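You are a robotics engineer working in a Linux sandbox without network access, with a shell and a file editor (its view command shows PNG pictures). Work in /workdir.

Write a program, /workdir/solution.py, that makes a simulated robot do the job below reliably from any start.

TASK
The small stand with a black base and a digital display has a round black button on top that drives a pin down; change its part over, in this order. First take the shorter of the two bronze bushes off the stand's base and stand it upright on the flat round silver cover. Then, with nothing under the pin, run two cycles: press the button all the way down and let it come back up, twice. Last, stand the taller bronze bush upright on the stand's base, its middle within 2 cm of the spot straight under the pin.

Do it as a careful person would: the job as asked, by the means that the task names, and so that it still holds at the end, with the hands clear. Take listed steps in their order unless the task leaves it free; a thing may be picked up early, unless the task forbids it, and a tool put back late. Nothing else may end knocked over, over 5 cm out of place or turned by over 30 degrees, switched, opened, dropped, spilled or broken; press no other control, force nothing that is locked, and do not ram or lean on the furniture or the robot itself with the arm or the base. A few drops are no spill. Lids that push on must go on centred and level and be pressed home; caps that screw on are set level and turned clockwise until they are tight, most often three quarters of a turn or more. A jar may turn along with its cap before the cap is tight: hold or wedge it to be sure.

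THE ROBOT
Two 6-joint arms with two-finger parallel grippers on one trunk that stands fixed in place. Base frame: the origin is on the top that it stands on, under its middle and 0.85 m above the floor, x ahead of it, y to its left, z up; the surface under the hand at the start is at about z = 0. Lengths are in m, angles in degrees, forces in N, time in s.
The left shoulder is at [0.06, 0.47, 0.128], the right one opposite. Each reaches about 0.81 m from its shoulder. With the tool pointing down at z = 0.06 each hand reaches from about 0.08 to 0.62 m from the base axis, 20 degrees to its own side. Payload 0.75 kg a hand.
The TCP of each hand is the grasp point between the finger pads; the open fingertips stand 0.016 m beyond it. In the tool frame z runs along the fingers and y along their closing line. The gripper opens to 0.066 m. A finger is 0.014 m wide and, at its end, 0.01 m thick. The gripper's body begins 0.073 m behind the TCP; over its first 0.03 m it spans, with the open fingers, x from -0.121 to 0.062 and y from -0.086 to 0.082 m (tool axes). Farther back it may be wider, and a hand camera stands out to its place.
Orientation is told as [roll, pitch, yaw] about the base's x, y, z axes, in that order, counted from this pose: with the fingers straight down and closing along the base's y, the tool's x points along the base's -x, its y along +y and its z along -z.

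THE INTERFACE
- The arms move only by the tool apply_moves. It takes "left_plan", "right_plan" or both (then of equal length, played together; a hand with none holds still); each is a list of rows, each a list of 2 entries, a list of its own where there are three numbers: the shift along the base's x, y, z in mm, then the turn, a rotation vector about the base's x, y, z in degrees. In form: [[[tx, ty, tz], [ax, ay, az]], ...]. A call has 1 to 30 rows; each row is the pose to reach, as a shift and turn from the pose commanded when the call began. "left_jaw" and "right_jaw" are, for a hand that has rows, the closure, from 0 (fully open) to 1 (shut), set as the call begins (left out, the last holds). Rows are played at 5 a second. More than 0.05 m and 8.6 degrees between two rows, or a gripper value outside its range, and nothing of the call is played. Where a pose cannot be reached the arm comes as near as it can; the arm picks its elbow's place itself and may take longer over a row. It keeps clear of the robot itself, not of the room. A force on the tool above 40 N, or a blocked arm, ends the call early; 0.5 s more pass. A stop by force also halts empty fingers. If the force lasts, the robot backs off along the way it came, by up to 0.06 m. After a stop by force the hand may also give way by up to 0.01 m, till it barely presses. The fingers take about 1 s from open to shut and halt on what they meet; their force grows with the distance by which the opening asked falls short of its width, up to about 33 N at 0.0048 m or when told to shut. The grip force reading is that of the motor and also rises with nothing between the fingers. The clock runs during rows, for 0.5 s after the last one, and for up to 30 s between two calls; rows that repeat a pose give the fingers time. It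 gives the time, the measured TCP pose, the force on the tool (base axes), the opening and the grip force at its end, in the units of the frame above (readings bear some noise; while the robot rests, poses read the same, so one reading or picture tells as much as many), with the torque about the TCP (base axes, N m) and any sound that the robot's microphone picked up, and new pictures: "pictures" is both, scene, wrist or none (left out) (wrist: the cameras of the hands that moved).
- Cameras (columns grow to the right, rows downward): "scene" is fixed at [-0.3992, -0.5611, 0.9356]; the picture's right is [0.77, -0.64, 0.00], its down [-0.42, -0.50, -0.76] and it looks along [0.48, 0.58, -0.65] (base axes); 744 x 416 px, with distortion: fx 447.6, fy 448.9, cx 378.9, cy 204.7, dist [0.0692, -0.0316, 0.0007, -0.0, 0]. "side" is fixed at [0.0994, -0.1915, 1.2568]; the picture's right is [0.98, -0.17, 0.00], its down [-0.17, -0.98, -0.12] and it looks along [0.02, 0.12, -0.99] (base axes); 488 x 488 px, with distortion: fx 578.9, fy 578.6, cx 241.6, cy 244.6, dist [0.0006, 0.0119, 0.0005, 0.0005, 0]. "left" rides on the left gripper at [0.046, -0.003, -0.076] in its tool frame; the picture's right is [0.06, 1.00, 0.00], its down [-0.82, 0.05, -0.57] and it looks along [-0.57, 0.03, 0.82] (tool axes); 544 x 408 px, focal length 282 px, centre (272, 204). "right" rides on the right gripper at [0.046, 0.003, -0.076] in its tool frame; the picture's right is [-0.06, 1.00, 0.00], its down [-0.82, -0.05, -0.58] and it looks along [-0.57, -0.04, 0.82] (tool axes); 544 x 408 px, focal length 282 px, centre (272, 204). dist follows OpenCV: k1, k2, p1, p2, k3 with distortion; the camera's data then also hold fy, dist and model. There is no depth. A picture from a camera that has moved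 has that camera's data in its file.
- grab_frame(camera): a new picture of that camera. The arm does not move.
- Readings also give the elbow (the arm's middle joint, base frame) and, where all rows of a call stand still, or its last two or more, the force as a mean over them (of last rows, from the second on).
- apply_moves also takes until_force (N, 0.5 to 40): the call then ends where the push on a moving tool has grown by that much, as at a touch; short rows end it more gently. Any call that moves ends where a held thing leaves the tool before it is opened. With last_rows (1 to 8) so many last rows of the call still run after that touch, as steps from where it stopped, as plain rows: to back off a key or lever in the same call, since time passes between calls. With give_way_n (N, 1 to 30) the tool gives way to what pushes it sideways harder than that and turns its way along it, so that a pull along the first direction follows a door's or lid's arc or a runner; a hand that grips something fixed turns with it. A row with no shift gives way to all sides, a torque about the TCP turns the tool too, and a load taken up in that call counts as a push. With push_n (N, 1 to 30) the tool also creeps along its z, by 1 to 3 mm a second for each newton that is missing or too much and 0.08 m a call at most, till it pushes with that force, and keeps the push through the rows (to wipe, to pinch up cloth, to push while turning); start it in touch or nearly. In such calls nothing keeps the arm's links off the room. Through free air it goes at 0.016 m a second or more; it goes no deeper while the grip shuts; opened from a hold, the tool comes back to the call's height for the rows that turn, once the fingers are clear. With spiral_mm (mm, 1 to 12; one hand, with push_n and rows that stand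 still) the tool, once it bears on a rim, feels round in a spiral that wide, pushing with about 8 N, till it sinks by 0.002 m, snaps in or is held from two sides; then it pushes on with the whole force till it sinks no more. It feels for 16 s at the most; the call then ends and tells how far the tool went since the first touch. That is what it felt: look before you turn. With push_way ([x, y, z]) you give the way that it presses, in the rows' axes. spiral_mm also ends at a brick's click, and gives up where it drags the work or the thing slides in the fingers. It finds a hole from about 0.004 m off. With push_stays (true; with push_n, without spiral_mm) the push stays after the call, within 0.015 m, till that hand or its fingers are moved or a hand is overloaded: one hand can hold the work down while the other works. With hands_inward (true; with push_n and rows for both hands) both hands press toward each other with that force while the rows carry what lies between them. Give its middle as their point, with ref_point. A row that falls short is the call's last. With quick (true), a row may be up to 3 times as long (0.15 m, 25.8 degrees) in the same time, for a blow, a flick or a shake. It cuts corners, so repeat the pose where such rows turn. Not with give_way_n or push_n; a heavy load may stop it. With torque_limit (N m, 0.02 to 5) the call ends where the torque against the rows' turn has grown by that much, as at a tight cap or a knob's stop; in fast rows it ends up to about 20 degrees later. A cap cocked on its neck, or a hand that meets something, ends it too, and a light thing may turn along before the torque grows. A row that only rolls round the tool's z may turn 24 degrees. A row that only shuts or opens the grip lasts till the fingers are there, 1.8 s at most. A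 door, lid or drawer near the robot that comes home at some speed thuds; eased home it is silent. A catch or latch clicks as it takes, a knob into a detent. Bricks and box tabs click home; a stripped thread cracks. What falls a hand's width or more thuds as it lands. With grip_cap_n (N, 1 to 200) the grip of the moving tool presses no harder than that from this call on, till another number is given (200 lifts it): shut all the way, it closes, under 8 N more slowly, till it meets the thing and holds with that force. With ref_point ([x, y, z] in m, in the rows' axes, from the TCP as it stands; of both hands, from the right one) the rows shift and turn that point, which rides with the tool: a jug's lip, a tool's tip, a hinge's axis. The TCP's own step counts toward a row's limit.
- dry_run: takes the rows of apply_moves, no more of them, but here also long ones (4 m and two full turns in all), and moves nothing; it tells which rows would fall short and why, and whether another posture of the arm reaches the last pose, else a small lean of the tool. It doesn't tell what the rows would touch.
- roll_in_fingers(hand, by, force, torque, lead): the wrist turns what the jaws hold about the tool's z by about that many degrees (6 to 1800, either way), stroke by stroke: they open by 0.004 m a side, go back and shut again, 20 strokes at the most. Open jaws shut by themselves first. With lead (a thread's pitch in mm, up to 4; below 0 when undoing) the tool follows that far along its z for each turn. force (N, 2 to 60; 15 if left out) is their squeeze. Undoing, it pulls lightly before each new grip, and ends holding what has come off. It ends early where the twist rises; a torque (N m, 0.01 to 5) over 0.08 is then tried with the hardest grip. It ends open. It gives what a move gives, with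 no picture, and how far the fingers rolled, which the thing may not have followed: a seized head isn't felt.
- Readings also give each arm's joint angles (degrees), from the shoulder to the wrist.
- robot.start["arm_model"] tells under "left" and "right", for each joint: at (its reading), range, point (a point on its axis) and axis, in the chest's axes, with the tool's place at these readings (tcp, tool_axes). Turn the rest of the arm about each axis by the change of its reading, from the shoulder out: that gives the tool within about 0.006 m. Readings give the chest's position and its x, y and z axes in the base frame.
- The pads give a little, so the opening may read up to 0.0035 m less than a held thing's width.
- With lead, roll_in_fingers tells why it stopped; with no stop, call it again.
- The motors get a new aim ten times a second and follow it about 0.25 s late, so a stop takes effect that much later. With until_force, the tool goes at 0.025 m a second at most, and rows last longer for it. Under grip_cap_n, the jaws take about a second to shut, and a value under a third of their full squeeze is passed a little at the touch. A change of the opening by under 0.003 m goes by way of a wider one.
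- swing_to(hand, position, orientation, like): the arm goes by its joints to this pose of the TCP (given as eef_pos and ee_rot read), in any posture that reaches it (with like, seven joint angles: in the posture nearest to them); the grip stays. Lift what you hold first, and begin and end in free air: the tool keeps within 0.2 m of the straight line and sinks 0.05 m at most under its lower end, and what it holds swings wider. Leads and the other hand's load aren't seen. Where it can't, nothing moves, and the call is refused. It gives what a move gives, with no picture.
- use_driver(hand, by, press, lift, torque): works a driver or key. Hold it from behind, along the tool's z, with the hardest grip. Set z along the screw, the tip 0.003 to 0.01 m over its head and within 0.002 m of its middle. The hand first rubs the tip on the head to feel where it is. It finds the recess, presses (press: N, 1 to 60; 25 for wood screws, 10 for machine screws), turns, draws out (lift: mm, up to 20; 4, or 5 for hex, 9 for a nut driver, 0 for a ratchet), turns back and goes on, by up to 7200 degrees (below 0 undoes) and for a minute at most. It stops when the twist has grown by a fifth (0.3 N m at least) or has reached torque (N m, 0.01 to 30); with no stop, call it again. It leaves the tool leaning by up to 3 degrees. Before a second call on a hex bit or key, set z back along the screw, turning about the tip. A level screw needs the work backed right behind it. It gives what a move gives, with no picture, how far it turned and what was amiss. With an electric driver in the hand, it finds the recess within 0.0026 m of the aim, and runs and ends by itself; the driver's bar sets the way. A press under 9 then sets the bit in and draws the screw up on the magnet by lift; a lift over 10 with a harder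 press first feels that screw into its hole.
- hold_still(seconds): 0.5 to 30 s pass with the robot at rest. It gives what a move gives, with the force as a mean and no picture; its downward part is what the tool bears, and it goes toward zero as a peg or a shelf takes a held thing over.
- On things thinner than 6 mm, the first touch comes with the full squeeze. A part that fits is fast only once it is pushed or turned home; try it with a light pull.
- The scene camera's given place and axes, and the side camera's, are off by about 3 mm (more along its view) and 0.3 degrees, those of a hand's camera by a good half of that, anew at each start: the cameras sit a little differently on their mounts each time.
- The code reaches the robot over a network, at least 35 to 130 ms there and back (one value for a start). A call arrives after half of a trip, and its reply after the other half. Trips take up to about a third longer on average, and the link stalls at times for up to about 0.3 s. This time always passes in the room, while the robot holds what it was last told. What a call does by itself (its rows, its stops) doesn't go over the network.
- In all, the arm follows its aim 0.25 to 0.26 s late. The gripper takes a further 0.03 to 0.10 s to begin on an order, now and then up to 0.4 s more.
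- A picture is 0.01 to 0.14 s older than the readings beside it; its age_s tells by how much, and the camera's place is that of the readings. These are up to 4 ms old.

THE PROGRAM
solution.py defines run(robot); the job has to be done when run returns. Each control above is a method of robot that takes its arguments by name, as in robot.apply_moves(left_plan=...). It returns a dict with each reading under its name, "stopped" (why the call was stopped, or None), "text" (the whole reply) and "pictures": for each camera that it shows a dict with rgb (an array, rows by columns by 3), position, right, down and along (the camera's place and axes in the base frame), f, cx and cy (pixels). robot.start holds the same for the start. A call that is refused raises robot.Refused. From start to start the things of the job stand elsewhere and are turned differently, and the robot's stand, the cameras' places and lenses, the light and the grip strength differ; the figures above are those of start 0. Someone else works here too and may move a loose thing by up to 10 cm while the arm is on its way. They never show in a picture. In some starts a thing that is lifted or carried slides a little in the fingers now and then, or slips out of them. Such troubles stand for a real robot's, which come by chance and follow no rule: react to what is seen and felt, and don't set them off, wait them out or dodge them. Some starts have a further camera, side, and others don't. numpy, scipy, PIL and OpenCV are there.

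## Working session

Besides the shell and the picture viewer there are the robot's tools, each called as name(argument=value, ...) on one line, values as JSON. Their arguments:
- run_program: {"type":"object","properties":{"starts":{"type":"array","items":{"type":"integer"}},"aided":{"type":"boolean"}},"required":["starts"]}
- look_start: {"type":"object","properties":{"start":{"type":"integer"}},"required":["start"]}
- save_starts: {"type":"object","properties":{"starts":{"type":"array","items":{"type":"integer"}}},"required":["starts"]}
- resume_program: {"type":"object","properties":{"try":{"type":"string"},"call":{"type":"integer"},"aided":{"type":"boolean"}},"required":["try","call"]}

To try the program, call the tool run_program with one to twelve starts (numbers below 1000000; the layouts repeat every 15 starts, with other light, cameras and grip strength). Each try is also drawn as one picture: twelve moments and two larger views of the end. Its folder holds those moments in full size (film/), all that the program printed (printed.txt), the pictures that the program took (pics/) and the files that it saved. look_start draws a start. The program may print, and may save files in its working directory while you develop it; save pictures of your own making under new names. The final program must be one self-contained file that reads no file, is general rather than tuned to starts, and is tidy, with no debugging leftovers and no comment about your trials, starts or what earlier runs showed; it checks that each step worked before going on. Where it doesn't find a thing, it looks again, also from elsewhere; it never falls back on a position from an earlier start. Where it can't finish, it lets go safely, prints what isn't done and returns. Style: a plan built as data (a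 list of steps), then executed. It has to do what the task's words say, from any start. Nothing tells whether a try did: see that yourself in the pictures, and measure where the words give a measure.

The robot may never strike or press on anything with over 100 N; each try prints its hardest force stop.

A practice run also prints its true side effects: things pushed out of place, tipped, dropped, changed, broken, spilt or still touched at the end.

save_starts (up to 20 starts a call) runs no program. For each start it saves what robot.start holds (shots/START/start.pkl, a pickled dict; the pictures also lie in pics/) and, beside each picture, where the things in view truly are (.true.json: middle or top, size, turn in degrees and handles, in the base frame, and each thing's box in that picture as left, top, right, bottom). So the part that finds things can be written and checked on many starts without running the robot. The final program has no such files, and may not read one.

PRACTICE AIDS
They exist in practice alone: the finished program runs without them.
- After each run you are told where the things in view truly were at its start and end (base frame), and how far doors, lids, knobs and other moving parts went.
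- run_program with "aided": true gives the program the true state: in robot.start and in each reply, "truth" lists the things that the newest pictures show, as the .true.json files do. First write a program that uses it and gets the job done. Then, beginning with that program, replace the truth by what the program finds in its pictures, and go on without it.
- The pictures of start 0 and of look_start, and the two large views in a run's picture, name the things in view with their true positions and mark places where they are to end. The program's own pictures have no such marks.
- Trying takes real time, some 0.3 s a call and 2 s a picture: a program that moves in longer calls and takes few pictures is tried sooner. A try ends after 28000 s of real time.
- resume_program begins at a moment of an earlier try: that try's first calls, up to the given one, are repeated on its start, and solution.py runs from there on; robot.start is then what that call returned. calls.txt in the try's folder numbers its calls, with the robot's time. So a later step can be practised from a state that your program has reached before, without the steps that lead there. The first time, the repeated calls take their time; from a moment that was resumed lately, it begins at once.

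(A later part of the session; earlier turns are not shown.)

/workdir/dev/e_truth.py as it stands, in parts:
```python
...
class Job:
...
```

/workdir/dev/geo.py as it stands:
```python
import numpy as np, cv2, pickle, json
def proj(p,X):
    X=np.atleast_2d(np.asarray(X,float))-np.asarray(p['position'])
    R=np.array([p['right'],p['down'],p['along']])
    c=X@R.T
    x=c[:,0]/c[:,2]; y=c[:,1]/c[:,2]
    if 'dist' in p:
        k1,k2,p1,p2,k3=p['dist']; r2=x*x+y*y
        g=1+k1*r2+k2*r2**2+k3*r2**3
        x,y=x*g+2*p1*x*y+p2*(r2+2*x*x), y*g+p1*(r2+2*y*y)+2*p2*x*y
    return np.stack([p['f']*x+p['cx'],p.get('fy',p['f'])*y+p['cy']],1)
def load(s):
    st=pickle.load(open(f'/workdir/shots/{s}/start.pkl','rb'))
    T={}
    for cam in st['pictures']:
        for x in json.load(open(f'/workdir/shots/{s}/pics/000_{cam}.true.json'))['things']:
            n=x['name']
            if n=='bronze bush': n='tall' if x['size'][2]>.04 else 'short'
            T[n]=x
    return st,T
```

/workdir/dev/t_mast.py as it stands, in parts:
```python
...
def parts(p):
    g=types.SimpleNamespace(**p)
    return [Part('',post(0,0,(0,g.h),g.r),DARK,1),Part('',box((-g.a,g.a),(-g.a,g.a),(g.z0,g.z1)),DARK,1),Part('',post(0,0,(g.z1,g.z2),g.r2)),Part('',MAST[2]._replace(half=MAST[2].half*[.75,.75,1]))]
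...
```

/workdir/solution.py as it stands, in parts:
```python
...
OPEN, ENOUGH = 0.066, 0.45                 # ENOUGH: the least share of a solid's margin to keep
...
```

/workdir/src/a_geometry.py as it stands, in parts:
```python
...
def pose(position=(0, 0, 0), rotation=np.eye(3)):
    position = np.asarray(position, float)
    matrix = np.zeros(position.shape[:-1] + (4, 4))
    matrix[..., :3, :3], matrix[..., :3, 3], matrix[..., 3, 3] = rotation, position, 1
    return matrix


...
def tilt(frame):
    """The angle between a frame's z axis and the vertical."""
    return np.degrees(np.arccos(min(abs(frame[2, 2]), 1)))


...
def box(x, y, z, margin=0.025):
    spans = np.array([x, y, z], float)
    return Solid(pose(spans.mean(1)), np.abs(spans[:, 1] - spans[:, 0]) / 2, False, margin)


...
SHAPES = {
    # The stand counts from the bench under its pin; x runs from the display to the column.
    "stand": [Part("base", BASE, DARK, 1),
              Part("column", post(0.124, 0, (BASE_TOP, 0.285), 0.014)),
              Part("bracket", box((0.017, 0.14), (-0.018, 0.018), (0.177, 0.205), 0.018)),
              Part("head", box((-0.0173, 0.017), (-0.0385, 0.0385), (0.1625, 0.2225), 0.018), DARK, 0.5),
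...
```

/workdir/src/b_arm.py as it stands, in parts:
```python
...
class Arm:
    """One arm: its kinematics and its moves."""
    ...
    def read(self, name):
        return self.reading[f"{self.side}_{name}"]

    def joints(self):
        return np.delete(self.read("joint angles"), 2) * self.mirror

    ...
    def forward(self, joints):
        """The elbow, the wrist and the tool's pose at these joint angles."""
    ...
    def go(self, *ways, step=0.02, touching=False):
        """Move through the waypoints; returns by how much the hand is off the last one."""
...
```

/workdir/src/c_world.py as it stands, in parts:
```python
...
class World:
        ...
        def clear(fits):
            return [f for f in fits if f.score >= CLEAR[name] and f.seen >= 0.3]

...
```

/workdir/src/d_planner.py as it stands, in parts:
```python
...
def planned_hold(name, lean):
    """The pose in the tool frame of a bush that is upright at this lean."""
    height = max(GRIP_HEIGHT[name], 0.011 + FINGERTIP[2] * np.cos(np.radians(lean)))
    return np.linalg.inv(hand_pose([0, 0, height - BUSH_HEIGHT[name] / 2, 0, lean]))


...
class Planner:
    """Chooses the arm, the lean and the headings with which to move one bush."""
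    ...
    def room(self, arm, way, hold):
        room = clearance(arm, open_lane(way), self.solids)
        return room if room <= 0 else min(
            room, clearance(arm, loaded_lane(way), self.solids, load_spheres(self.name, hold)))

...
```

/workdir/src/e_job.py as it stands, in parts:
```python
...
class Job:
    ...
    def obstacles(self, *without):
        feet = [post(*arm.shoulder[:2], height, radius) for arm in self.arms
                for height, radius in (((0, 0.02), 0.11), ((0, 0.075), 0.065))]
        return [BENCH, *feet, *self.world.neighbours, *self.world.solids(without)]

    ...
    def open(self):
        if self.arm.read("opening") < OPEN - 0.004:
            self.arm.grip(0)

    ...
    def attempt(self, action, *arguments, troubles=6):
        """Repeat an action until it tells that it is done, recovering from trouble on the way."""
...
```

```bash
cd /workdir; cat > dev/t_sim.py <<'EOF'
# offline kinematic run of the whole plan with true places
exec(open('dev/vis.py').read())
ring=[.325,.225,.325,.325,.425,.325,.425,.475,.425,.225,.375,.325,.425,.325,.225]
class Refused(Exception): pass
def setread(a,q,opening=None):
    r=dict(a.reading); P=a.forward(q)[2]
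    r[a.side+'_joint angles']=np.insert(q*a.mirror,2,0); r[a.side+'_eef_pos']=P[:3,3]
    r[a.side+'_ee_rot']=Rotation.from_matrix(P[:3,:3]@a.FINGERS_DOWN).as_euler('xyz',degrees=True)
    if opening is not None: r[a.side+'_opening']=opening
    r['stopped']=None; a.reading=r
LOG=[]
def send(a,rows,**o):
    op=None
    if a.side+'_jaw' in o: op=OPEN if o[a.side+'_jaw']==0 else .039
    setread(a,a.aimed,op)
Arm.send=send
def swing(a,ps):
    q=ps[0]*a.mirror*1.; setread(a,q); a.bend=int(np.sign(q[4])); a.aimed=q; LOG.append('swing %s%+d'%(a.side[0],a.bend))
Arm.swing=swing
Arm.lower=lambda a,way,f:(a.go(way),0)[1]
Job.survey=lambda j,*n:None
Job.look=lambda j,*a,**k:None
Job.measure_load=lambda j,v:0
Job.picture=lambda j,c:None
Job.read_display=lambda j:np.arange(5.)
View=lambda *a:None
def wrapf(name,f):
    old=getattr(Job,name)
    def g(j,*a): LOG.append(f(j,*a)); return old(j,*a)
    setattr(Job,name,g)
wrapf('pick',lambda j,n,g,w:'PICK %s %s lean%d h%d r%.2f'%(n,g.arm.side[0],w[4],w[3],Planner(n,j.obstacles(n),[]).room(g.arm,w,planned_hold(n,g.lean))))
wrapf('put',lambda j,g,t,w:'PUT %s %s h%d r%.2f'%(g,t[:2,3].round(2) if g!='stand' else '',w[3],Planner(j.load.name,j.obstacles(),[]).room(j.arm,w,j.load.hold)))
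wrapf('press',lambda j,l:'PRESS %s h%d'%(j.arm.side[0],l[0][3]))
def make(s,move=None):
    st,T=load(s)
    rb=types.SimpleNamespace(start=st,Refused=Refused,dry_run=lambda **k:{'text':''},hold_still=lambda **k:0)
    j=Job(rb); W=j.world; W.lost=set()
    W.places['stand']=pose([*T['gauge table']['top'][:2],0]); W.places['cover']=pose([*T['bearing cover']['centre'][:2],0])
    for n in('short','tall'): W.places[n]=pose(T[n]['centre'])
    x,y=W.places['stand'][:2,3]; edge=max(ring[s%15]-.238-.036,y+.078)
    W.neighbours=[box((x - 0.15, 1), (edge, 1), (0, 0.078)), box((x + 0.12, 1), (edge, 1), (0, 0.11)),box((x - 0.09, 1), (edge + 0.125, 1), (0, 0.21)),box((x - 0.15, 1), (-1, y - 0.2), (0, 0.062))]
    return j
def play(j):
    LOG.clear(); t=time.process_time(); ok=True
    for step in PLAN:
        if not j.attempt(step.action,*step.arguments,troubles=2): ok=False; break
    return ok,time.process_time()-t
if __name__=='__main__' and len(sys.argv)>1:
  for s in eval(sys.argv[1]):
    ok,t=play(make(s)); print(s,ok,'%.1fs'%t,' | '.join(LOG),flush=True)
EOF
OMP_NUM_THREADS=1 python3 dev/t_sim.py "range(15)"
```

```text
0 True 7.1s swing r+1 | swing r-1 | PICK short r lean63 h0 r0.86 | PUT cover [ 0.04 -0.18] h20 r0.86 | PRESS r h10 | PRESS r h10 | swing r+1 | swing l+1 | swing l-1 | PICK tall l lean63 h-80 r0.55 | PUT stand  h-10 r0.76 | swing l+1
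1 True 1.7s swing r+1 | swing r-1 | PICK short r lean63 h0 r0.86 | PUT cover [ 0.15 -0.28] h0 r0.86 | PRESS r h0 | PRESS r h0 | PICK tall r lean63 h30 r1.00 | PUT stand  h0 r0.76 | swing r+1
2 True 2.2s swing r+1 | swing r-1 | PICK short r lean63 h0 r0.86 | PUT cover [ 0.09 -0.24] h10 r0.86 | PRESS r h0 | PRESS r h0 | PICK tall r lean63 h30 r0.90 | PUT stand  h0 r0.76 | swing r+1
3 True 8.6s swing r+1 | swing r-1 | PICK short r lean63 h0 r0.86 | PUT cover [ 0.12 -0.17] h0 r0.86 | PRESS r h10 | PRESS r h10 | swing r+1 | swing l+1 | swing l-1 | PICK tall l lean63 h-20 r1.00 | PUT stand  h-10 r0.76 | swing l+1
4 True 1.9s swing r+1 | swing r-1 | PICK short r lean63 h0 r0.86 | PUT cover [ 0.16 -0.21] h0 r0.86 | PRESS r h0 | PRESS r h0 | PICK tall r lean63 h60 r1.00 | PUT stand  h0 r0.76 | swing r+1
5 True 1.7s swing r+1 | swing r-1 | PICK short r lean63 h0 r0.86 | PUT cover [ 0.05 -0.24] h20 r0.86 | PRESS r h0 | PRESS r h0 | PICK tall r lean63 h100 r1.00 | PUT stand  h0 r0.76 | swing r+1
6 True 8.7s swing r+1 | swing r-1 | PICK short r lean63 h20 r0.84 | PUT cover [0.13 0.03] h150 r0.51 | swing r+1 | swing l+1 | swing l-1 | PRESS l h-10 | PRESS l h-10 | PICK tall l lean63 h-20 r1.00 | PUT stand  h10 r0.76 | swing l+1
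7 True 2.0s swing r+1 | swing r-1 | PICK short r lean63 h0 r0.86 | PUT cover [ 0.09 -0.18] h10 r0.86 | PRESS r h10 | PRESS r h10 | PICK tall r lean63 h110 r1.00 | PUT stand  h0 r0.76 | swing r+1
8 True 1.5s swing r+1 | swing r-1 | PICK short r lean63 h0 r0.86 | PUT cover [ 0.04 -0.25] h20 r0.86 | PRESS r h0 | PRESS r h0 | PICK tall r lean63 h130 r0.91 | PUT stand  h0 r0.76 | swing r+1
9 True 15.5s swing r+1 | swing r-1 | PICK short r lean63 h0 r0.86 | PUT cover [ 0.09 -0.19] h10 r0.86 | PRESS r h0 | PRESS r h0 | PICK tall r lean45 h40 r0.98 | PUT None [ 0.16 -0.28] h0 r1.00 | PICK tall r lean63 h10 r0.89 | PUT stand  h0 r0.76 | swing r+1
10 True 2.1s swing r+1 | swing r-1 | PICK short r lean63 h0 r0.86 | PUT cover [ 0.07 -0.27] h10 r0.86 | PRESS r h0 | PRESS r h0 | PICK tall r lean63 h50 r0.99 | PUT stand  h0 r0.76 | swing r+1
11 True 6.3s swing r+1 | swing r-1 | PICK short r lean63 h0 r0.86 | PUT cover [ 0.07 -0.29] h10 r0.74 | PRESS r h10 | PRESS r h10 | PICK tall r lean63 h100 r1.00 | PUT stand  h0 r0.76 | swing r+1
12 True 8.8s swing r+1 | swing r-1 | PICK short r lean63 h0 r0.86 | PUT cover [ 0.06 -0.16] h10 r0.86 | PRESS r h0 | PRESS r h0 | swing r+1 | swing l+1 | swing l-1 | PICK tall l lean63 h-70 r0.67 | PUT stand  h-10 r0.74 | swing l+1
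13 True 6.8s swing r+1 | swing r-1 | PICK short r lean63 h20 r0.84 | PUT cover [ 0.11 -0.13] h10 r0.86 | PRESS r h10 | PRESS r h10 | swing r+1 | swing l+1 | swing l-1 | PICK tall l lean63 h0 r1.00 | PUT stand  h10 r0.76 | swing l+1
14 True 12.1s swing r+1 | swing r-1 | PICK short r lean63 h0 r0.86 | PUT cover [ 0.11 -0.22] h0 r0.86 | PRESS r h0 | PRESS r h0 | PICK tall r lean63 h50 r0.35 | PUT stand  h0 r0.76 | swing r+1
```

```bash
cd /workdir; cat > dev/z_log.py <<'EOF'


# ---- development logging (not part of the final program)
import pickle as _pk, time as _tm, traceback as _tb
np.set_printoptions(suppress=True, linewidth=200, precision=3)
_L, _T, _S = [], open("log.txt", "w"), dict(pic=None, truth={}, job=None, n=0)
def _w(*a): print(*a, file=_T, flush=True)
def _step(E): return np.r_[E[:3, 3] * 1000, Rotation.from_matrix(E[:3, :3]).as_rotvec(degrees=True)].round(1)
def _see(r):
    for t in r.get("truth", []) or []:
        n = t["name"]
        if n == "bronze bush": _S["truth"]["tall" if max(t["size"]) > .045 else "short"] = np.array(t["centre"])
        if n == "bearing cover": _S["truth"]["cover"] = np.r_[t["centre"][:2], 0]
        if n == "gauge table": _S["truth"]["stand"] = np.r_[t["top"][:2], 0]
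def _picture(self, camera):
    r = self.robot.grab_frame(camera=camera); _see(r); _S["n"] += 1
    _S["pic"] = r["pictures"][camera]
    _L.append(dict(n=_S["n"], cam=camera, pic=_S["pic"], truth=dict(_S["truth"]), places=dict(self.world.places), fits=[],
                   reads=[{k: v for k, v in a.reading.items() if k not in ("pictures", "text", "truth", "arm_model")} for a in self.arms],
                   errors=[a.error for a in self.arms], load=self.load and (self.load.name, self.load.hold)))
    _w("pic", _S["n"], camera, "t=%.1f" % r.get("time_s", -1))
    return _S["pic"]
Job.picture = _picture
_fit = fit
def fit(view, parts, frame, doubt, hand_doubt=np.zeros(6), blockers=(), count=1500, blur=8):
    f = _fit(view, parts, frame, doubt, hand_doubt, blockers, count, blur)
    name = next((k for k, v in SHAPES.items() if v is parts), parts[0].name)
    tr = _S["truth"].get(name)
    if view.carrier or f.score > .3:
        _w("   fit %-6s %s sc %.2f seen %.2f" % (name, "W" if view.carrier else "F", f.score, f.seen), "at", f.frame[:3, 3], "d", ((f.frame - frame)[:3, 3] * 1000).round(1),
           "tilt %.0f" % tilt(f.frame), *(("corr", _step(f.correction)) if np.any(hand_doubt) else ()), *(("ERR", ((f.frame[:3, 3] - tr) * 1000).round(1)) if tr is not None else ()))
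    _L[-1]["fits"].append(dict(name=name, frame0=frame, doubt=doubt, hand_doubt=hand_doubt, blockers=[tuple(b) for b in blockers], count=count, blur=blur, view=view.frame, mount=view.mount,
                               carrier=view.carrier and view.carrier.side, fit=tuple(f)))
    return f
def _wrap(cls, name, before=None, after=None):
    old = getattr(cls, name)
    def new(self, *a, **k):
        if before: _w(before(self, *a, **k))
        r = old(self, *a, **k)
        if after: _w(after(self, r, *a, **k))
        return r
    setattr(cls, name, new)
_wrap(Arm, "go", after=lambda s, r, *a, **k: " go %s %s miss %s F %s t=%.1f" % (s.side[0], a[-1], (r * 1000).round(1), s.read("ft_force"), s.reading["time_s"]))
_wrap(Arm, "swing", after=lambda s, r, *a: " swing %s %s" % (s.side[0], s.joints()))
_wrap(Arm, "grip", after=lambda s, r, *a: " grip %s %s -> %s" % (s.side[0], a[0], s.read("opening")))
_wrap(Arm, "lower", after=lambda s, r, *a: " lower -> %.1f" % (r * 1000))
_wrap(Arm, "may_go", after=lambda s, r, *a: " may_go %s" % r)
_wrap(Job, "look", before=lambda s, *a, **k: "LOOK %s %s" % (a, k), after=lambda s, r, *a, **k: "   error %s" % _step(s.arm.error))
_wrap(Job, "survey", before=lambda s, *a: "SURVEY", after=lambda s, r, *a: "   places %s lost %s" % ({k: v[:3, 3] for k, v in s.world.places.items()}, s.world.lost))
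_wrap(Job, "pick", before=lambda s, n, g, w: "PICK %s %s %s" % (n, g.arm.side, w))
_wrap(Job, "put", before=lambda s, g, t, w: "PUT %s %s" % (g, w))
_wrap(Job, "press", before=lambda s, l: "PRESS %s" % l[-1])
_wrap(Job, "recover", before=lambda s: "RECOVER " + _tb.format_exc().strip().splitlines()[-1])
_wrap(Job, "measure_load", after=lambda s, r, v: "   hold %s slid %.1f tilt %.1f" % ((s.load.hold[:3, 3] * 1000).round(1), r * 1000, tilt(s.arm.pose() @ s.load.hold)))
_wrap(Job, "read_display", after=lambda s, r: "   display %.2f" % (np.corrcoef(r, s.display)[0, 1] if s.display is not None else 9))
_run = run
def run(robot):
    _see(robot.start)
    try: _run(robot)
    finally: _pk.dump(dict(log=_L, start={k: v for k, v in robot.start.items() if k != "pictures"}), open("log.pkl", "wb"))
EOF
cat > build.sh <<'EOF'
#!/bin/sh
cd /workdir; cat src/a_geometry.py src/b_arm.py src/c_vision.py src/c_world.py src/d_planner.py src/e_job.py > solution.py
[ "$1" = log ] && cat dev/z_log.py >> solution.py
python3 -m py_compile solution.py && wc -l solution.py
EOF
chmod +x build.sh; ./build.sh log
```

```text
1360 solution.py
```

run_program(starts=[4], aided=true)

```text
start 4: the program ran to its end; ended at 172 s after 113 calls; force stops 0; side effects: none; picture: runs/011_start4/film.png
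truly, at the start (base frame, m): bronze bush middle [0.33, -0.115, 0.061], turned -90.0 degrees; bearing cover middle [0.162, -0.206, 0.006], turned 169.0 degrees; gauge plunger middle [0.333, -0.115, 0.203], slid to -0.0 (shut 0.0, open 0.07); bronze bush middle [0.091, -0.074, 0.025], turned -2.0 degrees; gauge table top [0.333, -0.115, 0.045], turned 180.0 degrees; metal ring middle [0.39, 0.425, 0.135], turned -100.0 degrees; thirtieth bench conveyor roller middle [0.39, 0.478, 0.044], turned to -0.0 degrees (shut 0.0, open 360.0); thirty-first bench conveyor roller middle [0.39, 0.432, 0.044], turned to -0.0 degrees (shut 0.0, open 360.0); twenty-ninth bench conveyor roller middle [0.39, 0.524, 0.044], turned to -0.0 degrees (shut 0.0, open 360.0); bench scale middle [0.372, -0.51, 0.03], turned -90.0 degrees; thirty-second bench conveyor roller middle [0.39, 0.387, 0.044], turned to -0.0 degrees (shut 0.0, open 360.0); twenty-eighth bench conveyor roller middle [0.39, 0.57, 0.044], turned to 0.0 degrees (shut 0.0, open 360.0); tare button middle [0.207, -0.585, 0.042], slid to -0.0 (shut 0.0, open 0.002); thirty-third bench conveyor roller middle [0.39, 0.341, 0.044], turned to -0.0 degrees (shut 0.0, open 360.0); twenty-seventh bench conveyor roller middle [0.39, 0.615, 0.044], turned to 0.0 degrees (shut 0.0, open 360.0); thirty-fourth bench conveyor roller middle [0.39, 0.295, 0.044], turned to 0.0 degrees (shut 0.0, open 360.0)
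truly, at the end (base frame, m): bronze bush middle [0.186, -0.202, 0.028], turned -89.0 degrees; bearing cover middle [0.162, -0.206, 0.006], turned 169.0 degrees; gauge plunger middle [0.333, -0.115, 0.203], slid to -0.0 (shut 0.0, open 0.07); bronze bush middle [0.332, -0.111, 0.07], turned -63.0 degrees; gauge table top [0.333, -0.115, 0.045], turned 180.0 degrees; metal ring middle [0.39, 0.425, 0.135], turned -100.0 degrees; thirtieth bench conveyor roller middle [0.39, 0.478, 0.044], turned to -0.0 degrees (shut 0.0, open 360.0); thirty-first bench conveyor roller middle [0.39, 0.432, 0.044], turned to -0.0 degrees (shut 0.0, open 360.0); twenty-ninth bench conveyor roller middle [0.39, 0.524, 0.044], turned to -0.0 degrees (shut 0.0, open 360.0); thirty-second bench conveyor roller middle [0.39, 0.387, 0.044], turned to -0.0 degrees (shut 0.0, open 360.0); twenty-eighth bench conveyor roller middle [0.39, 0.57, 0.044], turned to 0.0 degrees (shut 0.0, open 360.0); thirty-third bench conveyor roller middle [0.39, 0.341, 0.044], turned to -0.0 degrees (shut 0.0, open 360.0); twenty-seventh bench conveyor roller middle [0.39, 0.615, 0.044], turned to 0.0 degrees (shut 0.0, open 360.0); thirty-fourth bench conveyor roller middle [0.39, 0.295, 0.044], turned to 0.0 degrees (shut 0.0, open 360.0); metal ring middle [0.39, 0.75, 0.135], turned -86.0 degrees; twenty-sixth bench conveyor roller middle [0.39, 0.661, 0.044], turned to 0.0 degrees (shut 0.0, open 360.0)
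truly, parts that move: gauge plunger slides from 0 (shut) to 70 (open) mm: -0 at the start, -0 to 70 on the way, -0 at the end; thirtieth bench conveyor roller turns from 0 (shut) to 360 (open) degrees: -0 at the start, -0 to -0 on the way, -0 at the end; thirty-first bench conveyor roller turns from 0 (shut) to 360 (open) degrees: -0 at the start, -0 to -0 on the way, -0 at the end; twenty-ninth bench conveyor roller turns from 0 (shut) to 360 (open) degrees: -0 at the start, -0 to -0 on the way, -0 at the end; thirty-second bench conveyor roller turns from 0 (shut) to 360 (open) degrees: -0 at the start, -0 to -0 on the way, -0 at the end; twenty-eighth bench conveyor roller turns from 0 (shut) to 360 (open) degrees: 0 at the start, 0 to 0 on the way, 0 at the end; tare button slides from 0 (shut) to 2 (open) mm: -0 at the start, -0 to -0 on the way, -0 at the end; thirty-third bench conveyor roller turns from 0 (shut) to 360 (open) degrees: -0 at the start, -0 to -0 on the way, -0 at the end
Done: stand the shorter bush on the cover
Done: run the first cycle
Done: run the second cycle
Done: stand the taller bush under the pin
Done: clear the hands and check both bushes
```

```bash
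cd /workdir; cut -c1-170 runs/011_start4/log.txt
```

```text
SURVEY
pic 1 scene t=-1.0
   fit foot   F sc 0.66 seen 1.00 at [0. 0. 0.] d [0. 0. 0.] tilt 0 corr [ 1.5  1.2 -4.2 -0.4  0.2 -0.2]
pic 2 side t=-1.0
   fit foot   F sc 0.70 seen 1.00 at [0. 0. 0.] d [0. 0. 0.] tilt 0 corr [ 1.   0.9 -2.2 -0.1 -0.1 -0.1]
   fit stand  F sc 0.84 seen 1.00 at [ 0.333 -0.117  0.   ] d [ -17.1 -117.4    0. ] tilt 0 ERR [-0.1 -2.4  0. ]
   fit stand  F sc 0.84 seen 1.00 at [ 0.333 -0.117  0.   ] d [0. 0. 0.] tilt 0 ERR [-0.1 -2.4  0. ]
   fit stand  F sc 0.58 seen 1.00 at [ 0.333 -0.118  0.   ] d [ -17.1 -118.     0. ] tilt 0 ERR [-0.1 -3.   0. ]
   fit stand  F sc 0.58 seen 1.00 at [ 0.333 -0.118  0.   ] d [-0.1 -0.   0. ] tilt 0 ERR [-0.2 -3.1  0. ]
   fit cover  F sc 0.89 seen 1.00 at [ 0.164 -0.209  0.   ] d [  44.2 -208.8    0. ] tilt 0 ERR [ 2.2 -2.8  0. ]
   fit cover  F sc 0.88 seen 1.00 at [ 0.164 -0.209  0.   ] d [0.1 0.  0. ] tilt 0 ERR [ 2.3 -2.8  0. ]
   fit cover  F sc 0.93 seen 1.00 at [ 0.161 -0.208  0.   ] d [  41.1 -208.3    0. ] tilt 0 ERR [-0.9 -2.3  0. ]
   fit cover  F sc 0.93 seen 1.00 at [ 0.161 -0.208  0.   ] d [-0. -0.  0.] tilt 0 ERR [-0.9 -2.3  0. ]
   fit short  F sc 0.83 seen 0.91 at [ 0.332 -0.117  0.061] d [1.2 0.1 0. ] tilt 0 ERR [ 1.6 -2.3  0. ]
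   fit short  F sc 0.72 seen 0.52 at [ 0.33  -0.116  0.061] d [8.4 7.  0. ] tilt 0 ERR [ 0.2 -0.8  0. ]
   fit tall   F sc 0.85 seen 1.00 at [ 0.09  -0.075  0.025] d [-0.5 -0.3  0. ] tilt 0 ERR [-1.5 -1.5  0. ]
   fit tall   F sc 0.78 seen 1.00 at [ 0.091 -0.075  0.025] d [0.1 0.8 0. ] tilt 0 ERR [-0.3 -1.   0. ]
   fit green button F sc 0.83 seen 1.00 at [0.212 0.185 0.   ] d [ 4.  53.1  0. ] tilt 0
   fit green button F sc 0.88 seen 1.00 at [0.21  0.185 0.   ] d [ 1.9 52.3  0. ] tilt 0
   places {'stand': array([ 0.333, -0.118,  0.   ]), 'cover': array([ 0.163, -0.209,  0.   ]), 'short': array([ 0.331, -0.117,  0.061]), 'tall': array([ 0.09 , -0.075,  0
 swing r [ -0.1 -34.4  80.9   0.  100.5  -0.2]
 swing r [100.9 -28.1 112.1 106.  -82.7 -97.7]
 may_go True
 go r [ 0.228 -0.117  0.118 -0.    53.   ] miss [-0.1 -0.4  1.5] F [-1.5, -12.1, 0.6] t=16.1
PICK short right [ 0.331 -0.117  0.066  0.    63.   ]
LOOK ('short',) {'arrived': True}
pic 3 right t=-1.0
   fit stand  W sc 0.83 seen 0.84 at [ 0.333 -0.118  0.   ] d [0. 0. 0.] tilt 0 corr [-2.1  0.7 -3.5  0.4 -1.8  1.2] ERR [-0.1 -2.7  0. ]
   fit short  W sc 0.83 seen 1.00 at [ 0.342 -0.118  0.061] d [11.3 -1.8  0. ] tilt 0 corr [-1.7  0.8 -1.8  0.   0.1 -0.1] ERR [12.2 -3.3  0. ]
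   error [-3.7  1.5 -5.4  0.4 -1.7  1.1]
 go r [ 0.289 -0.118  0.093  0.    63.   ] miss [ 0.5 -0.3 -3.4] F [-0.6, -1.2, 3.5] t=19.8
 go r [ 0.289 -0.118  0.093  0.    63.   ] miss [-0.1  0.3  1.7] F [0.3, -0.1, -7.1] t=20.8
LOOK ('short',) {}
pic 4 right t=-1.0
   fit short  W sc 0.57 seen 1.00 at [ 0.344 -0.119  0.061] d [ 1.6 -1.1  0. ] tilt 0 corr [-0.4 -2.2 -2.7 -0.2 -0.9 -0.2] ERR [13.8 -4.4  0. ]
   error [-4.  -0.7 -8.1  0.2 -2.6  0.9]
 go r [ 0.344 -0.119  0.066  0.    63.   ] miss [-1.2  1.5  1.4] F [-11.2, -12.3, 5.6] t=23.7
LOOK ('short',) {}
pic 5 right t=-1.0
   fit short  W sc 0.88 seen 0.94 at [ 0.336 -0.118  0.061] d [-7.9  1.3  0. ] tilt 0 corr [ 1.6  2.   6.9 -0.4  1.1 -0.5] ERR [ 5.9 -3.1  0. ]
   error [-2.7  1.2 -1.1 -0.2 -1.5  0.4]
 go r [ 0.336 -0.118  0.066  0.    63.   ] miss [ 1.5 -1.5 -1.4] F [4.9, 12.8, -6.7] t=25.3
 go r [ 0.336 -0.118  0.066  0.    63.   ] miss [-0.4  0.5  1. ] F [4.4, 11.6, -6.2] t=26.2
 grip r 1 -> 0.0397
 go r [ 0.336 -0.118  0.077  0.    63.   ] miss [-1.4 -0.4 -4. ] F [1.0, -0.6, -11.3] t=30.0
pic 6 right t=-1.0
   fit short  W sc 0.91 seen 0.66 at [ 0.336 -0.12   0.067] d [ 1.3 -1.6 -0.6] tilt 1 ERR [ 6.7 -3.1  0.4]
   hold [ 4.4 -1.6  3.7] slid 2.1 tilt 0.7
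 go r [ 0.226 -0.118  0.098  0.    63.   ] miss [ 0.2 -1.2  0.2] F [1.8, 9.4, -8.4] t=33.0
SURVEY
pic 7 scene t=-1.0
pic 8 side t=-1.0
   fit stand  F sc 0.83 seen 0.89 at [ 0.333 -0.117  0.   ] d [0.5 0.4 0. ] tilt 0 ERR [ 0.4 -2.3  0. ]
   fit stand  F sc 0.54 seen 0.97 at [ 0.333 -0.118  0.   ] d [ 0.4 -0.1  0. ] tilt 0 ERR [ 0.3 -2.8  0. ]
   fit cover  F sc 0.86 seen 0.51 at [ 0.166 -0.209  0.   ] d [ 3.7 -0.6  0. ] tilt 0 ERR [ 4.4 -3.1  0. ]
   fit cover  F sc 0.83 seen 0.60 at [ 0.163 -0.209  0.   ] d [ 0.7 -0.7  0. ] tilt 0 ERR [ 1.4 -3.2  0. ]
   fit tall   F sc 0.79 seen 0.68 at [ 0.09  -0.076  0.025] d [ 0.1 -0.9  0. ] tilt 0 ERR [-0.8 -2.2  0. ]
   places {'stand': array([ 0.333, -0.118,  0.   ]), 'cover': array([ 0.163, -0.209,  0.   ]), 'tall': array([ 0.09 , -0.075,  0.025])} lost set()
 may_go True
 go r [ 0.051 -0.207  0.066  0.    63.   ] miss [ 0.1 -0.1  2.4] F [7.2, -6.9, -0.2] t=37.5
PUT cover [ 0.163 -0.209  0.033  0.    63.   ]
LOOK ('cover',) {'arrived': True}
pic 9 right t=-1.0
   fit short  W sc 0.87 seen 0.65 at [ 0.053 -0.208  0.062] d [0.  0.4 0. ] tilt 2 ERR [ 5.9 -3.2  0.5]
   hold [ 4.4 -1.2  3.7] slid 0.4 tilt 1.8
   fit stand  W sc 0.44 seen 0.49 at [ 0.333 -0.118  0.   ] d [0. 0. 0.] tilt 0 corr [ 7.3  0.3  9.  -1.4 -3.   0.7] ERR [-0.1 -2.7  0. ]
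   fit cover  W sc 0.58 seen 1.00 at [ 0.181 -0.212  0.   ] d [18.4 -3.1  0. ] tilt 0 corr [10.   0.7 -2.2 -0.1 -4.1  1.2] ERR [19.  -5.7  0. ]
   error [ 7.3  2.  -3.  -0.3 -5.6  1.6]
 go r [ 0.125 -0.211  0.051  0.    63.   ] miss [ 1.2  0.7 -0. ] F [-6.5, 10.7, -8.6] t=41.4
LOOK ('cover',) {'arrived': False}
pic 10 right t=-1.0
   fit short  W sc 0.88 seen 0.66 at [ 0.127 -0.211  0.045] d [ 0.1 -0.2  0.1] tilt 2 ERR [-0.7 -2.3 -6.9]
   hold [ 4.2 -1.4  3.7] slid 0.3 tilt 1.9
   fit cover  W sc 0.48 seen 0.58 at [ 0.183 -0.21   0.   ] d [1.7 1.9 0. ] tilt 0 corr [-2.7 -1.1 -4.1  0.2 -1.1  0. ] ERR [20.7 -3.8  0. ]
   error [ 5.   0.8 -7.4 -0.  -6.7  1.6]
 go r [ 0.181 -0.208  0.042  0.    63.   ] miss [ 0.6  0.  -0.4] F [-2.1, 3.2, 2.9] t=44.4
LOOK (None,) {}
pic 11 right t=-1.0
   fit short  W sc 0.89 seen 0.66 at [ 0.183 -0.21   0.036] d [ 0.1 -0.3 -0.1] tilt 2 ERR [-3.6 -4.  -2.6]
   hold [ 4.3 -1.7  3.9] slid 0.4 tilt 1.5
   error [ 5.   0.8 -7.4 -0.  -6.7  1.6]
 go r [ 0.181 -0.208  0.038  0.    63.   ] miss [-1.4  0.8  1. ] F [-0.5, 5.5, 4.1] t=45.6
 go r [ 0.181 -0.208  0.035  0.    63.   ] miss [-1.7  1.2  0.7] F [-1.5, 4.1, 4.3] t=46.6
 go r [ 0.181 -0.208  0.032  0.    63.   ] miss [-1.7  0.4  1.1] F [0.1, 3.4, 2.7] t=47.5
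 go r [ 0.181 -0.208  0.029  0.    63.   ] miss [-0.9  1.4  3.6] F [-1.8, 1.9, 10.1] t=48.5
 go r [ 0.181 -0.208  0.026  0.    63.   ] miss [-0.6  2.4  5.8] F [-3.2, 0.1, 15.1] t=49.4
 lower -> -2.2
 grip r 0 -> 0.066
 go r [ 0.078 -0.206  0.084  0.    53.   ] miss [-2.1 -0.3  2. ] F [3.1, -1.5, -9.0] t=56.2
LOOK ('short',) {'arrived': True}
pic 12 right t=-1.0
   fit stand  W sc 0.69 seen 0.69 at [ 0.333 -0.118  0.   ] d [0. 0. 0.] tilt 0 corr [1.9 1.9 9.6 0.3 2.8 0.1] ERR [-0.1 -2.7  0. ]
   fit short  W sc 0.80 seen 1.00 at [ 0.196 -0.205  0.028] d [13.7  4.7  0. ] tilt 0 corr [-4.   0.7 -5.9  0.4 -0.9  0.4] ERR [10.4 -3.1  0. ]
   error [ 2.   3.4 -3.8  0.6 -4.7  2.1]
LOOK ('cover',) {}
pic 13 right t=-1.0
   fit cover  W sc 0.73 seen 0.77 at [ 0.176 -0.208  0.   ] d [-6.4  1.8  0. ] tilt 0 corr [-0.1  1.1  5.9  0.2 -0.8  0.3] ERR [14.3 -2.   0. ]
   error [ 1.4  4.4  2.1  0.9 -5.5  2.4]
SURVEY
pic 14 scene t=-1.0
pic 15 side t=-1.0
   fit stand  F sc 0.84 seen 1.00 at [ 0.333 -0.117  0.   ] d [0.3 0.3 0. ] tilt 0 ERR [ 0.1 -2.4  0. ]
   fit stand  F sc 0.58 seen 1.00 at [ 0.333 -0.118  0.   ] d [ 0.1 -0.2  0. ] tilt 0 ERR [ 0. -3.  0.]
   fit cover  F sc 0.72 seen 0.49 at [ 0.169 -0.209  0.   ] d [-7.2 -1.   0. ] tilt 0 ERR [ 7.1 -3.   0. ]
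   fit cover  F sc 0.92 seen 0.97 at [ 0.163 -0.209  0.   ] d [-13.3  -1.1   0. ] tilt 0 ERR [ 1.  -3.1  0. ]
   fit short  F sc 0.34 seen 0.39 at [ 0.212 -0.208  0.028] d [15.6 -2.7  0. ] tilt 0 ERR [26.  -5.7  0. ]
   fit short  F sc 0.82 seen 1.00 at [ 0.186 -0.204  0.028] d [-10.6   0.8   0. ] tilt 0 ERR [-0.2 -2.3  0. ]
   fit tall   F sc 0.86 seen 1.00 at [ 0.09  -0.075  0.025] d [-0.6 -0.2  0. ] tilt 0 ERR [-1.5 -1.5  0. ]
   fit tall   F sc 0.77 seen 1.00 at [ 0.091 -0.075  0.025] d [0.6 0.3 0. ] tilt 0 ERR [-0.3 -1.   0. ]
   places {'stand': array([ 0.333, -0.118,  0.   ]), 'cover': array([ 0.176, -0.208,  0.   ]), 'tall': array([ 0.09 , -0.075,  0.025]), 'short': array([ 0.196, -0.205,  0
 may_go True
 go r [ 0.214 -0.118  0.269  0.    50.   ] miss [ 1.7 -0.4 -2. ] F [-0.2, -13.8, -8.0] t=62.8
LOOK ('stand',) {'arrived': True}
pic 16 right t=-1.0
   fit stand  W sc 0.72 seen 0.79 at [ 0.333 -0.118  0.   ] d [0. 0. 0.] tilt 0 corr [ 1.7 -4.7 -4.4  0.6  2.3 -0.6] ERR [-0.1 -2.7  0. ]
   error [ 3.7 -0.2 -2.2  1.4 -3.2  1.8]
   display 9.00
PRESS [ 0.324 -0.118  0.254  0.    50.   ]
 grip r 1 -> 0.0
 go r [ 0.264 -0.118  0.344  0.    50.   ] miss [ 1.  -0.2  2.1] F [-3.1, -13.7, -10.7] t=68.5
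 go r [ 0.324 -0.118  0.344  0.    50.   ] miss [-1.1  0.8 -1.6] F [-7.0, -12.8, -9.5] t=70.9
 go r [ 0.324 -0.118  0.258  0.    50.   ] miss [ 0.2 -0.6  5.5] F [0.3, 3.2, 9.6] t=73.8
 go r [ 0.324 -0.118  0.255  0.    50.   ] miss [ 0.5 -0.1  5.5] F [0.5, 2.9, 9.9] t=74.8
 go r [ 0.324 -0.118  0.252  0.    50.   ] miss [ 0.6 -0.1  5.2] F [-0.7, 2.6, 9.2] t=75.8
 go r [ 0.324 -0.118  0.249  0.    50.   ] miss [ 1.  -0.4  4.3] F [-1.0, 3.0, 9.0] t=76.7
 go r [ 0.324 -0.118  0.246  0.    50.   ] miss [1.6 0.1 5. ] F [0.7, 3.7, 10.7] t=77.7
 go r [ 0.324 -0.118  0.243  0.    50.   ] miss [2.6 0.1 7.6] F [1.5, 7.1, 13.7] t=78.6
 go r [ 0.324 -0.118  0.24   0.    50.   ] miss [ 3.4  0.6 10.4] F [2.1, 8.5, 15.4] t=79.6
 lower -> -3.6
 go r [ 0.324 -0.118  0.344  0.    50.   ] miss [ 0.4 -0.7 -0.5] F [-5.6, -14.3, -10.8] t=82.7
 go r [ 0.214 -0.118  0.269  0.    50.   ] miss [-1.3  1.7  2.5] F [-0.2, 14.4, 5.0] t=85.3
 grip r 0 -> 0.0661
LOOK ('stand',) {'arrived': True}
pic 17 right t=-1.0
   fit stand  W sc 0.84 seen 0.76 at [ 0.333 -0.118  0.   ] d [0. 0. 0.] tilt 0 corr [-5.9 -0.2 -2.1 -0.2  2.6 -0.2] ERR [-0.1 -2.7  0. ]
   error [-2.  -0.5 -4.7  1.2 -0.6  1.6]
   display 0.97
SURVEY
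pic 18 scene t=-1.0
pic 19 side t=-1.0
   fit stand  F sc 0.71 seen 0.27 at [ 0.332 -0.117  0.   ] d [-1.   0.9  0. ] tilt 0 ERR [-1.1 -1.8  0. ]
   fit stand  F sc 0.56 seen 0.99 at [ 0.333 -0.118  0.   ] d [ 0.1 -0.1  0. ] tilt 0 ERR [-0.1 -2.9  0. ]
   fit cover  F sc 0.91 seen 0.95 at [ 0.165 -0.209  0.   ] d [-11.5  -1.3   0. ] tilt 0 ERR [ 2.8 -3.3  0. ]
   fit cover  F sc 0.88 seen 0.68 at [ 0.16  -0.208  0.   ] d [-16.   -0.1   0. ] tilt 0 ERR [-1.7 -2.1  0. ]
   fit short  F sc 0.83 seen 1.00 at [ 0.185 -0.205  0.028] d [-11.1  -0.1   0. ] tilt 0 ERR [-0.7 -3.2  0. ]
   fit short  F sc 0.82 seen 1.00 at [ 0.185 -0.204  0.028] d [-10.9   0.9   0. ] tilt 0 ERR [-0.5 -2.2  0. ]
   fit tall   F sc 0.84 seen 1.00 at [ 0.09  -0.075  0.025] d [-0.5 -0.2  0. ] tilt 0 ERR [-1.4 -1.4  0. ]
   places {'stand': array([ 0.333, -0.118,  0.   ]), 'cover': array([ 0.176, -0.208,  0.   ]), 'tall': array([ 0.09 , -0.075,  0.025]), 'short': array([ 0.196, -0.205,  0
 may_go True
 go r [ 0.214 -0.118  0.269 -0.    50.   ] miss [-0.6 -1.   1.8] F [0.3, 11.5, 5.7] t=92.0
LOOK ('stand',) {'arrived': True}
pic 20 right t=-1.0
   fit stand  W sc 0.85 seen 0.75 at [ 0.333 -0.118  0.   ] d [0. 0. 0.] tilt 0 corr [ 2.1  0.6  0.5 -0.  -1.2  0.1] ERR [-0.1 -2.7  0. ]
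   error [ 0.1  0.1 -4.1  1.2 -1.7  1.7]
   display 0.99
PRESS [ 0.324 -0.118  0.254  0.    50.   ]
 grip r 1 -> 0.0
 go r [ 0.264 -0.118  0.344  0.    50.   ] miss [ 0.8  0.4 -4.3] F [-2.7, -14.0, -10.5] t=97.7
 go r [ 0.324 -0.118  0.344  0.    50.   ] miss [ 0.3 -0.3  0.4] F [-5.6, -13.4, -9.8] t=100.0
 go r [ 0.324 -0.118  0.258  0.    50.   ] miss [ 2.  -1.   4.8] F [0.3, 3.6, 10.2] t=103.0
 go r [ 0.324 -0.118  0.255  0.    50.   ] miss [ 2.3 -0.2  4.9] F [0.0, 3.3, 9.5] t=104.0
 go r [ 0.324 -0.118  0.252  0.    50.   ] miss [ 2.3 -0.2  4.5] F [0.5, 3.2, 8.2] t=104.9
 go r [ 0.324 -0.118  0.249  0.    50.   ] miss [ 2.5 -0.5  5.4] F [0.3, 4.3, 10.8] t=105.9
 go r [ 0.324 -0.118  0.246  0.    50.   ] miss [ 3.6 -0.4  8.1] F [1.3, 5.3, 13.2] t=106.8
 go r [ 0.324 -0.118  0.243  0.    50.   ] miss [ 4.7  0.  11. ] F [0.5, 7.5, 16.2] t=107.8
 lower -> 0.0
 go r [ 0.324 -0.118  0.344  0.    50.   ] miss [ 1.9 -0.5  1.1] F [-3.2, -14.2, -10.8] t=110.9
 go r [ 0.214 -0.118  0.269  0.    50.   ] miss [-3.4  1.3  2.8] F [0.9, 14.1, 5.0] t=113.5
 grip r 0 -> 0.0664
LOOK ('stand',) {'arrived': True}
pic 21 right t=-1.0
   fit stand  W sc 0.85 seen 0.76 at [ 0.333 -0.118  0.   ] d [0. 0. 0.] tilt 0 corr [ 0.5 -0.8  0.1 -0.2 -0.2 -0.2] ERR [-0.1 -2.7  0. ]
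   error [ 0.6 -0.7 -4.   1.  -1.9  1.5]
   display 0.98
SURVEY
pic 22 scene t=-1.0
pic 23 side t=-1.0
   fit stand  F sc 0.69 seen 0.34 at [ 0.335 -0.118  0.   ] d [ 2.3 -0.1  0. ] tilt 0 ERR [ 2.2 -2.9  0. ]
   fit stand  F sc 0.56 seen 0.99 at [ 0.333 -0.118  0.   ] d [0.1 0.1 0. ] tilt 0 ERR [-0.  -2.7  0. ]
   fit cover  F sc 0.91 seen 0.95 at [ 0.165 -0.209  0.   ] d [-11.3  -1.4   0. ] tilt 0 ERR [ 3.  -3.4  0. ]
   fit cover  F sc 0.86 seen 0.70 at [ 0.162 -0.209  0.   ] d [-13.9  -0.8   0. ] tilt 0 ERR [ 0.4 -2.8  0. ]
   fit short  F sc 0.82 seen 1.00 at [ 0.185 -0.205  0.028] d [-11.1  -0.1   0. ] tilt 0 ERR [-0.7 -3.2  0. ]
   fit short  F sc 0.82 seen 1.00 at [ 0.185 -0.204  0.028] d [-10.9   1.    0. ] tilt 0 ERR [-0.5 -2.1  0. ]
   fit tall   F sc 0.84 seen 1.00 at [ 0.089 -0.075  0.025] d [-0.7 -0.2  0. ] tilt 0 ERR [-1.6 -1.4  0. ]
   places {'stand': array([ 0.333, -0.118,  0.   ]), 'cover': array([ 0.176, -0.208,  0.   ]), 'tall': array([ 0.09 , -0.075,  0.025]), 'short': array([ 0.196, -0.205,  0
 may_go True
 go r [ 0.039 -0.164  0.083 60.    53.   ] miss [ 1.8  0.4 -2.7] F [-0.4, 1.8, 5.7] t=122.9
PICK tall right [ 0.09  -0.075  0.031 60.    63.   ]
LOOK ('tall',) {'arrived': True}
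pic 24 right t=-1.0
   fit stand  W sc 0.87 seen 0.07 at [ 0.333 -0.118  0.   ] d [0. 0. 0.] tilt 0 corr [ 1.2  3.4 -0.7 -1.2  0.6 -1.1] ERR [-0.1 -2.7  0. ]
   fit tall   W sc 0.82 seen 1.00 at [ 0.098 -0.071  0.025] d [8.2 4.6 0. ] tilt 0 corr [ 2.3  2.6 -2.1  0.  -1.2 -0.9] ERR [7.4 3.4 0. ]
   error [ 2.9  2.  -6.   1.1 -3.1  0.5]
 go r [ 0.072 -0.117  0.058 60.    63.   ] miss [ 1.  -0.7  0.7] F [2.3, -10.3, 5.0] t=126.3
LOOK ('tall',) {}
pic 25 right t=-1.0
   fit tall   W sc 0.71 seen 1.00 at [ 0.098 -0.074  0.025] d [-0.7 -3.3  0. ] tilt 0 corr [-1.6  0.9  0.3  0.1 -0.7  0.5] ERR [6.6 0.1 0. ]
   error [ 1.4  2.9 -5.7  1.1 -3.8  1. ]
 go r [ 0.098 -0.074  0.031 60.    63.   ] miss [-0.   0.3 -0.6] F [0.7, -11.0, 4.3] t=129.1
LOOK ('tall',) {}
pic 26 right t=-1.0
   fit tall   W sc 0.88 seen 1.00 at [ 0.095 -0.078  0.025] d [-2.6 -4.2  0. ] tilt 0 corr [-0.4 -1.   1.9 -0.1  0.4  0.2] ERR [ 4.  -4.1  0. ]
   error [ 0.9  1.9 -3.9  1.1 -3.4  1.2]
 go r [ 0.095 -0.078  0.031 60.    63.   ] miss [-0.5  0.6  0.4] F [-0.5, 11.2, -7.4] t=130.5
 grip r 1 -> 0.0391
 go r [ 0.095 -0.078  0.042 60.    63.   ] miss [-1.  -2.5 -4.9] F [-0.6, 8.5, -14.8] t=134.2
pic 27 right t=-1.0
   fit tall   W sc 0.89 seen 0.65 at [ 0.095 -0.082  0.031] d [ 1.1 -0.8  0.4] tilt 3 ERR [ 4.1 -4.5  0.5]
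   hold [ 5.1 -1.3  2.4] slid 1.4 tilt 2.9
 go r [ 0.04  -0.173  0.063 60.    63.   ] miss [0.6 2.  2.4] F [-3.7, 10.8, -11.0] t=137.3
SURVEY
pic 28 scene t=-1.0
pic 29 side t=-1.0
   fit stand  F sc 0.84 seen 1.00 at [ 0.333 -0.117  0.   ] d [0.3 0.3 0. ] tilt 0 ERR [ 0.2 -2.4  0. ]
   fit stand  F sc 0.59 seen 1.00 at [ 0.333 -0.118  0.   ] d [ 0.  -0.1  0. ] tilt 0 ERR [-0.1 -2.8  0. ]
   fit cover  F sc 0.86 seen 0.62 at [ 0.164 -0.209  0.   ] d [-12.6  -1.    0. ] tilt 0 ERR [ 1.7 -3.1  0. ]
   fit cover  F sc 0.93 seen 1.00 at [ 0.162 -0.208  0.   ] d [-14.6  -0.4   0. ] tilt 0 ERR [-0.3 -2.4  0. ]
   fit short  F sc 0.82 seen 1.00 at [ 0.186 -0.205  0.028] d [-10.6  -0.    0. ] tilt 0 ERR [-0.2 -3.1  0. ]
   fit short  F sc 0.81 seen 1.00 at [ 0.186 -0.204  0.028] d [-10.7   0.8   0. ] tilt 0 ERR [-0.3 -2.3  0. ]
   places {'stand': array([ 0.333, -0.118,  0.   ]), 'cover': array([ 0.176, -0.208,  0.   ]), 'short': array([ 0.196, -0.205,  0.028])} lost set()
 may_go True
 go r [ 0.223 -0.116  0.108  0.    63.   ] miss [-0.  -1.8 -1.7] F [0.5, -13.7, -2.2] t=142.2
PUT stand [ 0.333 -0.118  0.076  0.    63.   ]
LOOK ('stand',) {'arrived': True}
pic 30 right t=-1.0
   fit tall   W sc 0.89 seen 0.66 at [ 0.223 -0.12   0.1  ] d [ 0.6 -0.2 -0.1] tilt 4 ERR [ 1.4 -1.7 -1.8]
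   hold [ 4.9 -1.5  3. ] slid 0.6 tilt 4.1
   fit stand  W sc 0.85 seen 0.67 at [ 0.333 -0.118  0.   ] d [0. 0. 0.] tilt 0 corr [-3.  -0.2  0.2 -0.9  1.4  0. ] ERR [-0.1 -2.7  0. ]
   error [-2.2  1.6 -3.9  0.1 -2.   1.2]
 go r [ 0.277 -0.116  0.093  0.    63.   ] miss [0.4 0.1 0.9] F [-2.3, -12.1, -0.2] t=145.6
LOOK ('stand',) {'arrived': False}
pic 31 right t=-1.0
   fit tall   W sc 0.89 seen 0.66 at [ 0.278 -0.118  0.088] d [-0.1 -0.   0.3] tilt 5 ERR [ 3.1 -2.7  0.3]
   hold [ 4.6 -1.5  2.7] slid 0.4 tilt 4.7
   fit stand  W sc 0.87 seen 0.64 at [ 0.333 -0.118  0.   ] d [0. 0. 0.] tilt 0 corr [-0.1 -0.3  0.8  0.  -0.3 -0.1] ERR [-0.1 -2.7  0. ]
   error [-2.3  1.3 -3.1  0.2 -2.2  1.1]
 go r [ 0.333 -0.116  0.084  0.    63.   ] miss [-0.6  0.2 -1.2] F [-5.3, -11.6, 0.7] t=149.4
LOOK (None,) {}
pic 32 right t=-1.0
   fit tall   W sc 0.89 seen 0.65 at [ 0.332 -0.117  0.078] d [-0.3 -0.   0.1] tilt 6 ERR [ 3.  -2.5  0.8]
   hold [ 4.7 -1.5  2.4] slid 0.4 tilt 6.2
   error [-2.3  1.3 -3.1  0.2 -2.2  1.1]
 go r [ 0.333 -0.116  0.079  0.    63.   ] miss [0.4 0.9 1.6] F [-4.1, -8.0, 0.7] t=150.7
 go r [ 0.333 -0.116  0.076  0.    63.   ] miss [0.5 1.3 1.6] F [-3.5, -7.1, 2.3] t=151.6
 go r [ 0.333 -0.116  0.073  0.    63.   ] miss [1.2 2.3 3.8] F [-1.9, -1.2, 2.2] t=152.6
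 go r [ 0.333 -0.116  0.07   0.    63.   ] miss [1.7 3.  6.6] F [-4.1, -3.2, 5.5] t=153.6
 lower -> 1.6
 grip r 0 -> 0.0659
 go r [ 0.232 -0.113  0.129  0.    53.   ] miss [ 0.7 -0.3  3.4] F [1.3, -1.8, -9.3] t=160.3
LOOK ('tall',) {'arrived': True}
pic 33 right t=-1.0
   fit stand  W sc 0.84 seen 0.81 at [ 0.333 -0.118  0.   ] d [0. 0. 0.] tilt 0 corr [ 0.6 -0.6 -0.   0.5  0.4  0.1] ERR [-0.1 -2.7  0. ]
   fit tall   W sc 0.88 seen 1.00 at [ 0.343 -0.114  0.07 ] d [10.5  3.9  0. ] tilt 0 corr [-1.7  0.9 -1.7  0.2 -0.2  0.2] ERR [11.3 -2.8  0. ]
   error [-3.3  1.7 -4.8  0.9 -2.1  1.4]
LOOK ('stand',) {}
pic 34 right t=-1.0
   fit stand  W sc 0.85 seen 0.81 at [ 0.333 -0.118  0.   ] d [0. 0. 0.] tilt 0 corr [ 1.7 -1.   1.7 -0.3  0.2 -0.2] ERR [-0.1 -2.7  0. ]
   error [-1.7  0.7 -3.1  0.6 -1.9  1.2]
 may_go True
 go r [ 0.201 -0.198  0.4   19.88  74.969] miss [-0.4 -1.5  1.1] F [2.6, 0.9, -7.7] t=167.4
 swing r [ -0.1 -34.5  80.9   0.4  99.7  -0.6]
SURVEY
pic 35 scene t=-1.0
pic 36 side t=-1.0
   fit stand  F sc 0.84 seen 1.00 at [ 0.333 -0.117  0.   ] d [0.2 0.3 0. ] tilt 0 ERR [ 0.  -2.4  0. ]
   fit stand  F sc 0.59 seen 1.00 at [ 0.333 -0.118  0.   ] d [ 0.1 -0.1  0. ] tilt 0 ERR [-0.1 -2.8  0. ]
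   fit cover  F sc 0.89 seen 0.95 at [ 0.165 -0.209  0.   ] d [-11.3  -1.3   0. ] tilt 0 ERR [ 3.  -3.3  0. ]
   fit cover  F sc 0.93 seen 1.00 at [ 0.162 -0.208  0.   ] d [-14.6  -0.4   0. ] tilt 0 ERR [-0.3 -2.4  0. ]
   fit short  F sc 0.82 seen 1.00 at [ 0.186 -0.205  0.028] d [-10.1  -0.3   0. ] tilt 0 ERR [ 0.3 -3.4  0. ]
   fit short  F sc 0.81 seen 1.00 at [ 0.186 -0.204  0.028] d [-10.7   0.8   0. ] tilt 0 ERR [-0.3 -2.3  0. ]
   fit tall   F sc 0.69 seen 0.67 at [ 0.334 -0.113  0.07 ] d [-9.6  0.6  0. ] tilt 0 ERR [ 1.7 -2.2  0. ]
   fit tall   F sc 0.44 seen 0.34 at [ 0.334 -0.112  0.07 ] d [-9.5  1.7  0. ] tilt 0 ERR [ 1.8 -1.1  0. ]
   places {'stand': array([ 0.333, -0.118,  0.   ]), 'cover': array([ 0.176, -0.208,  0.   ]), 'short': array([ 0.196, -0.205,  0.028]), 'tall': array([ 0.343, -0.114,  0
```

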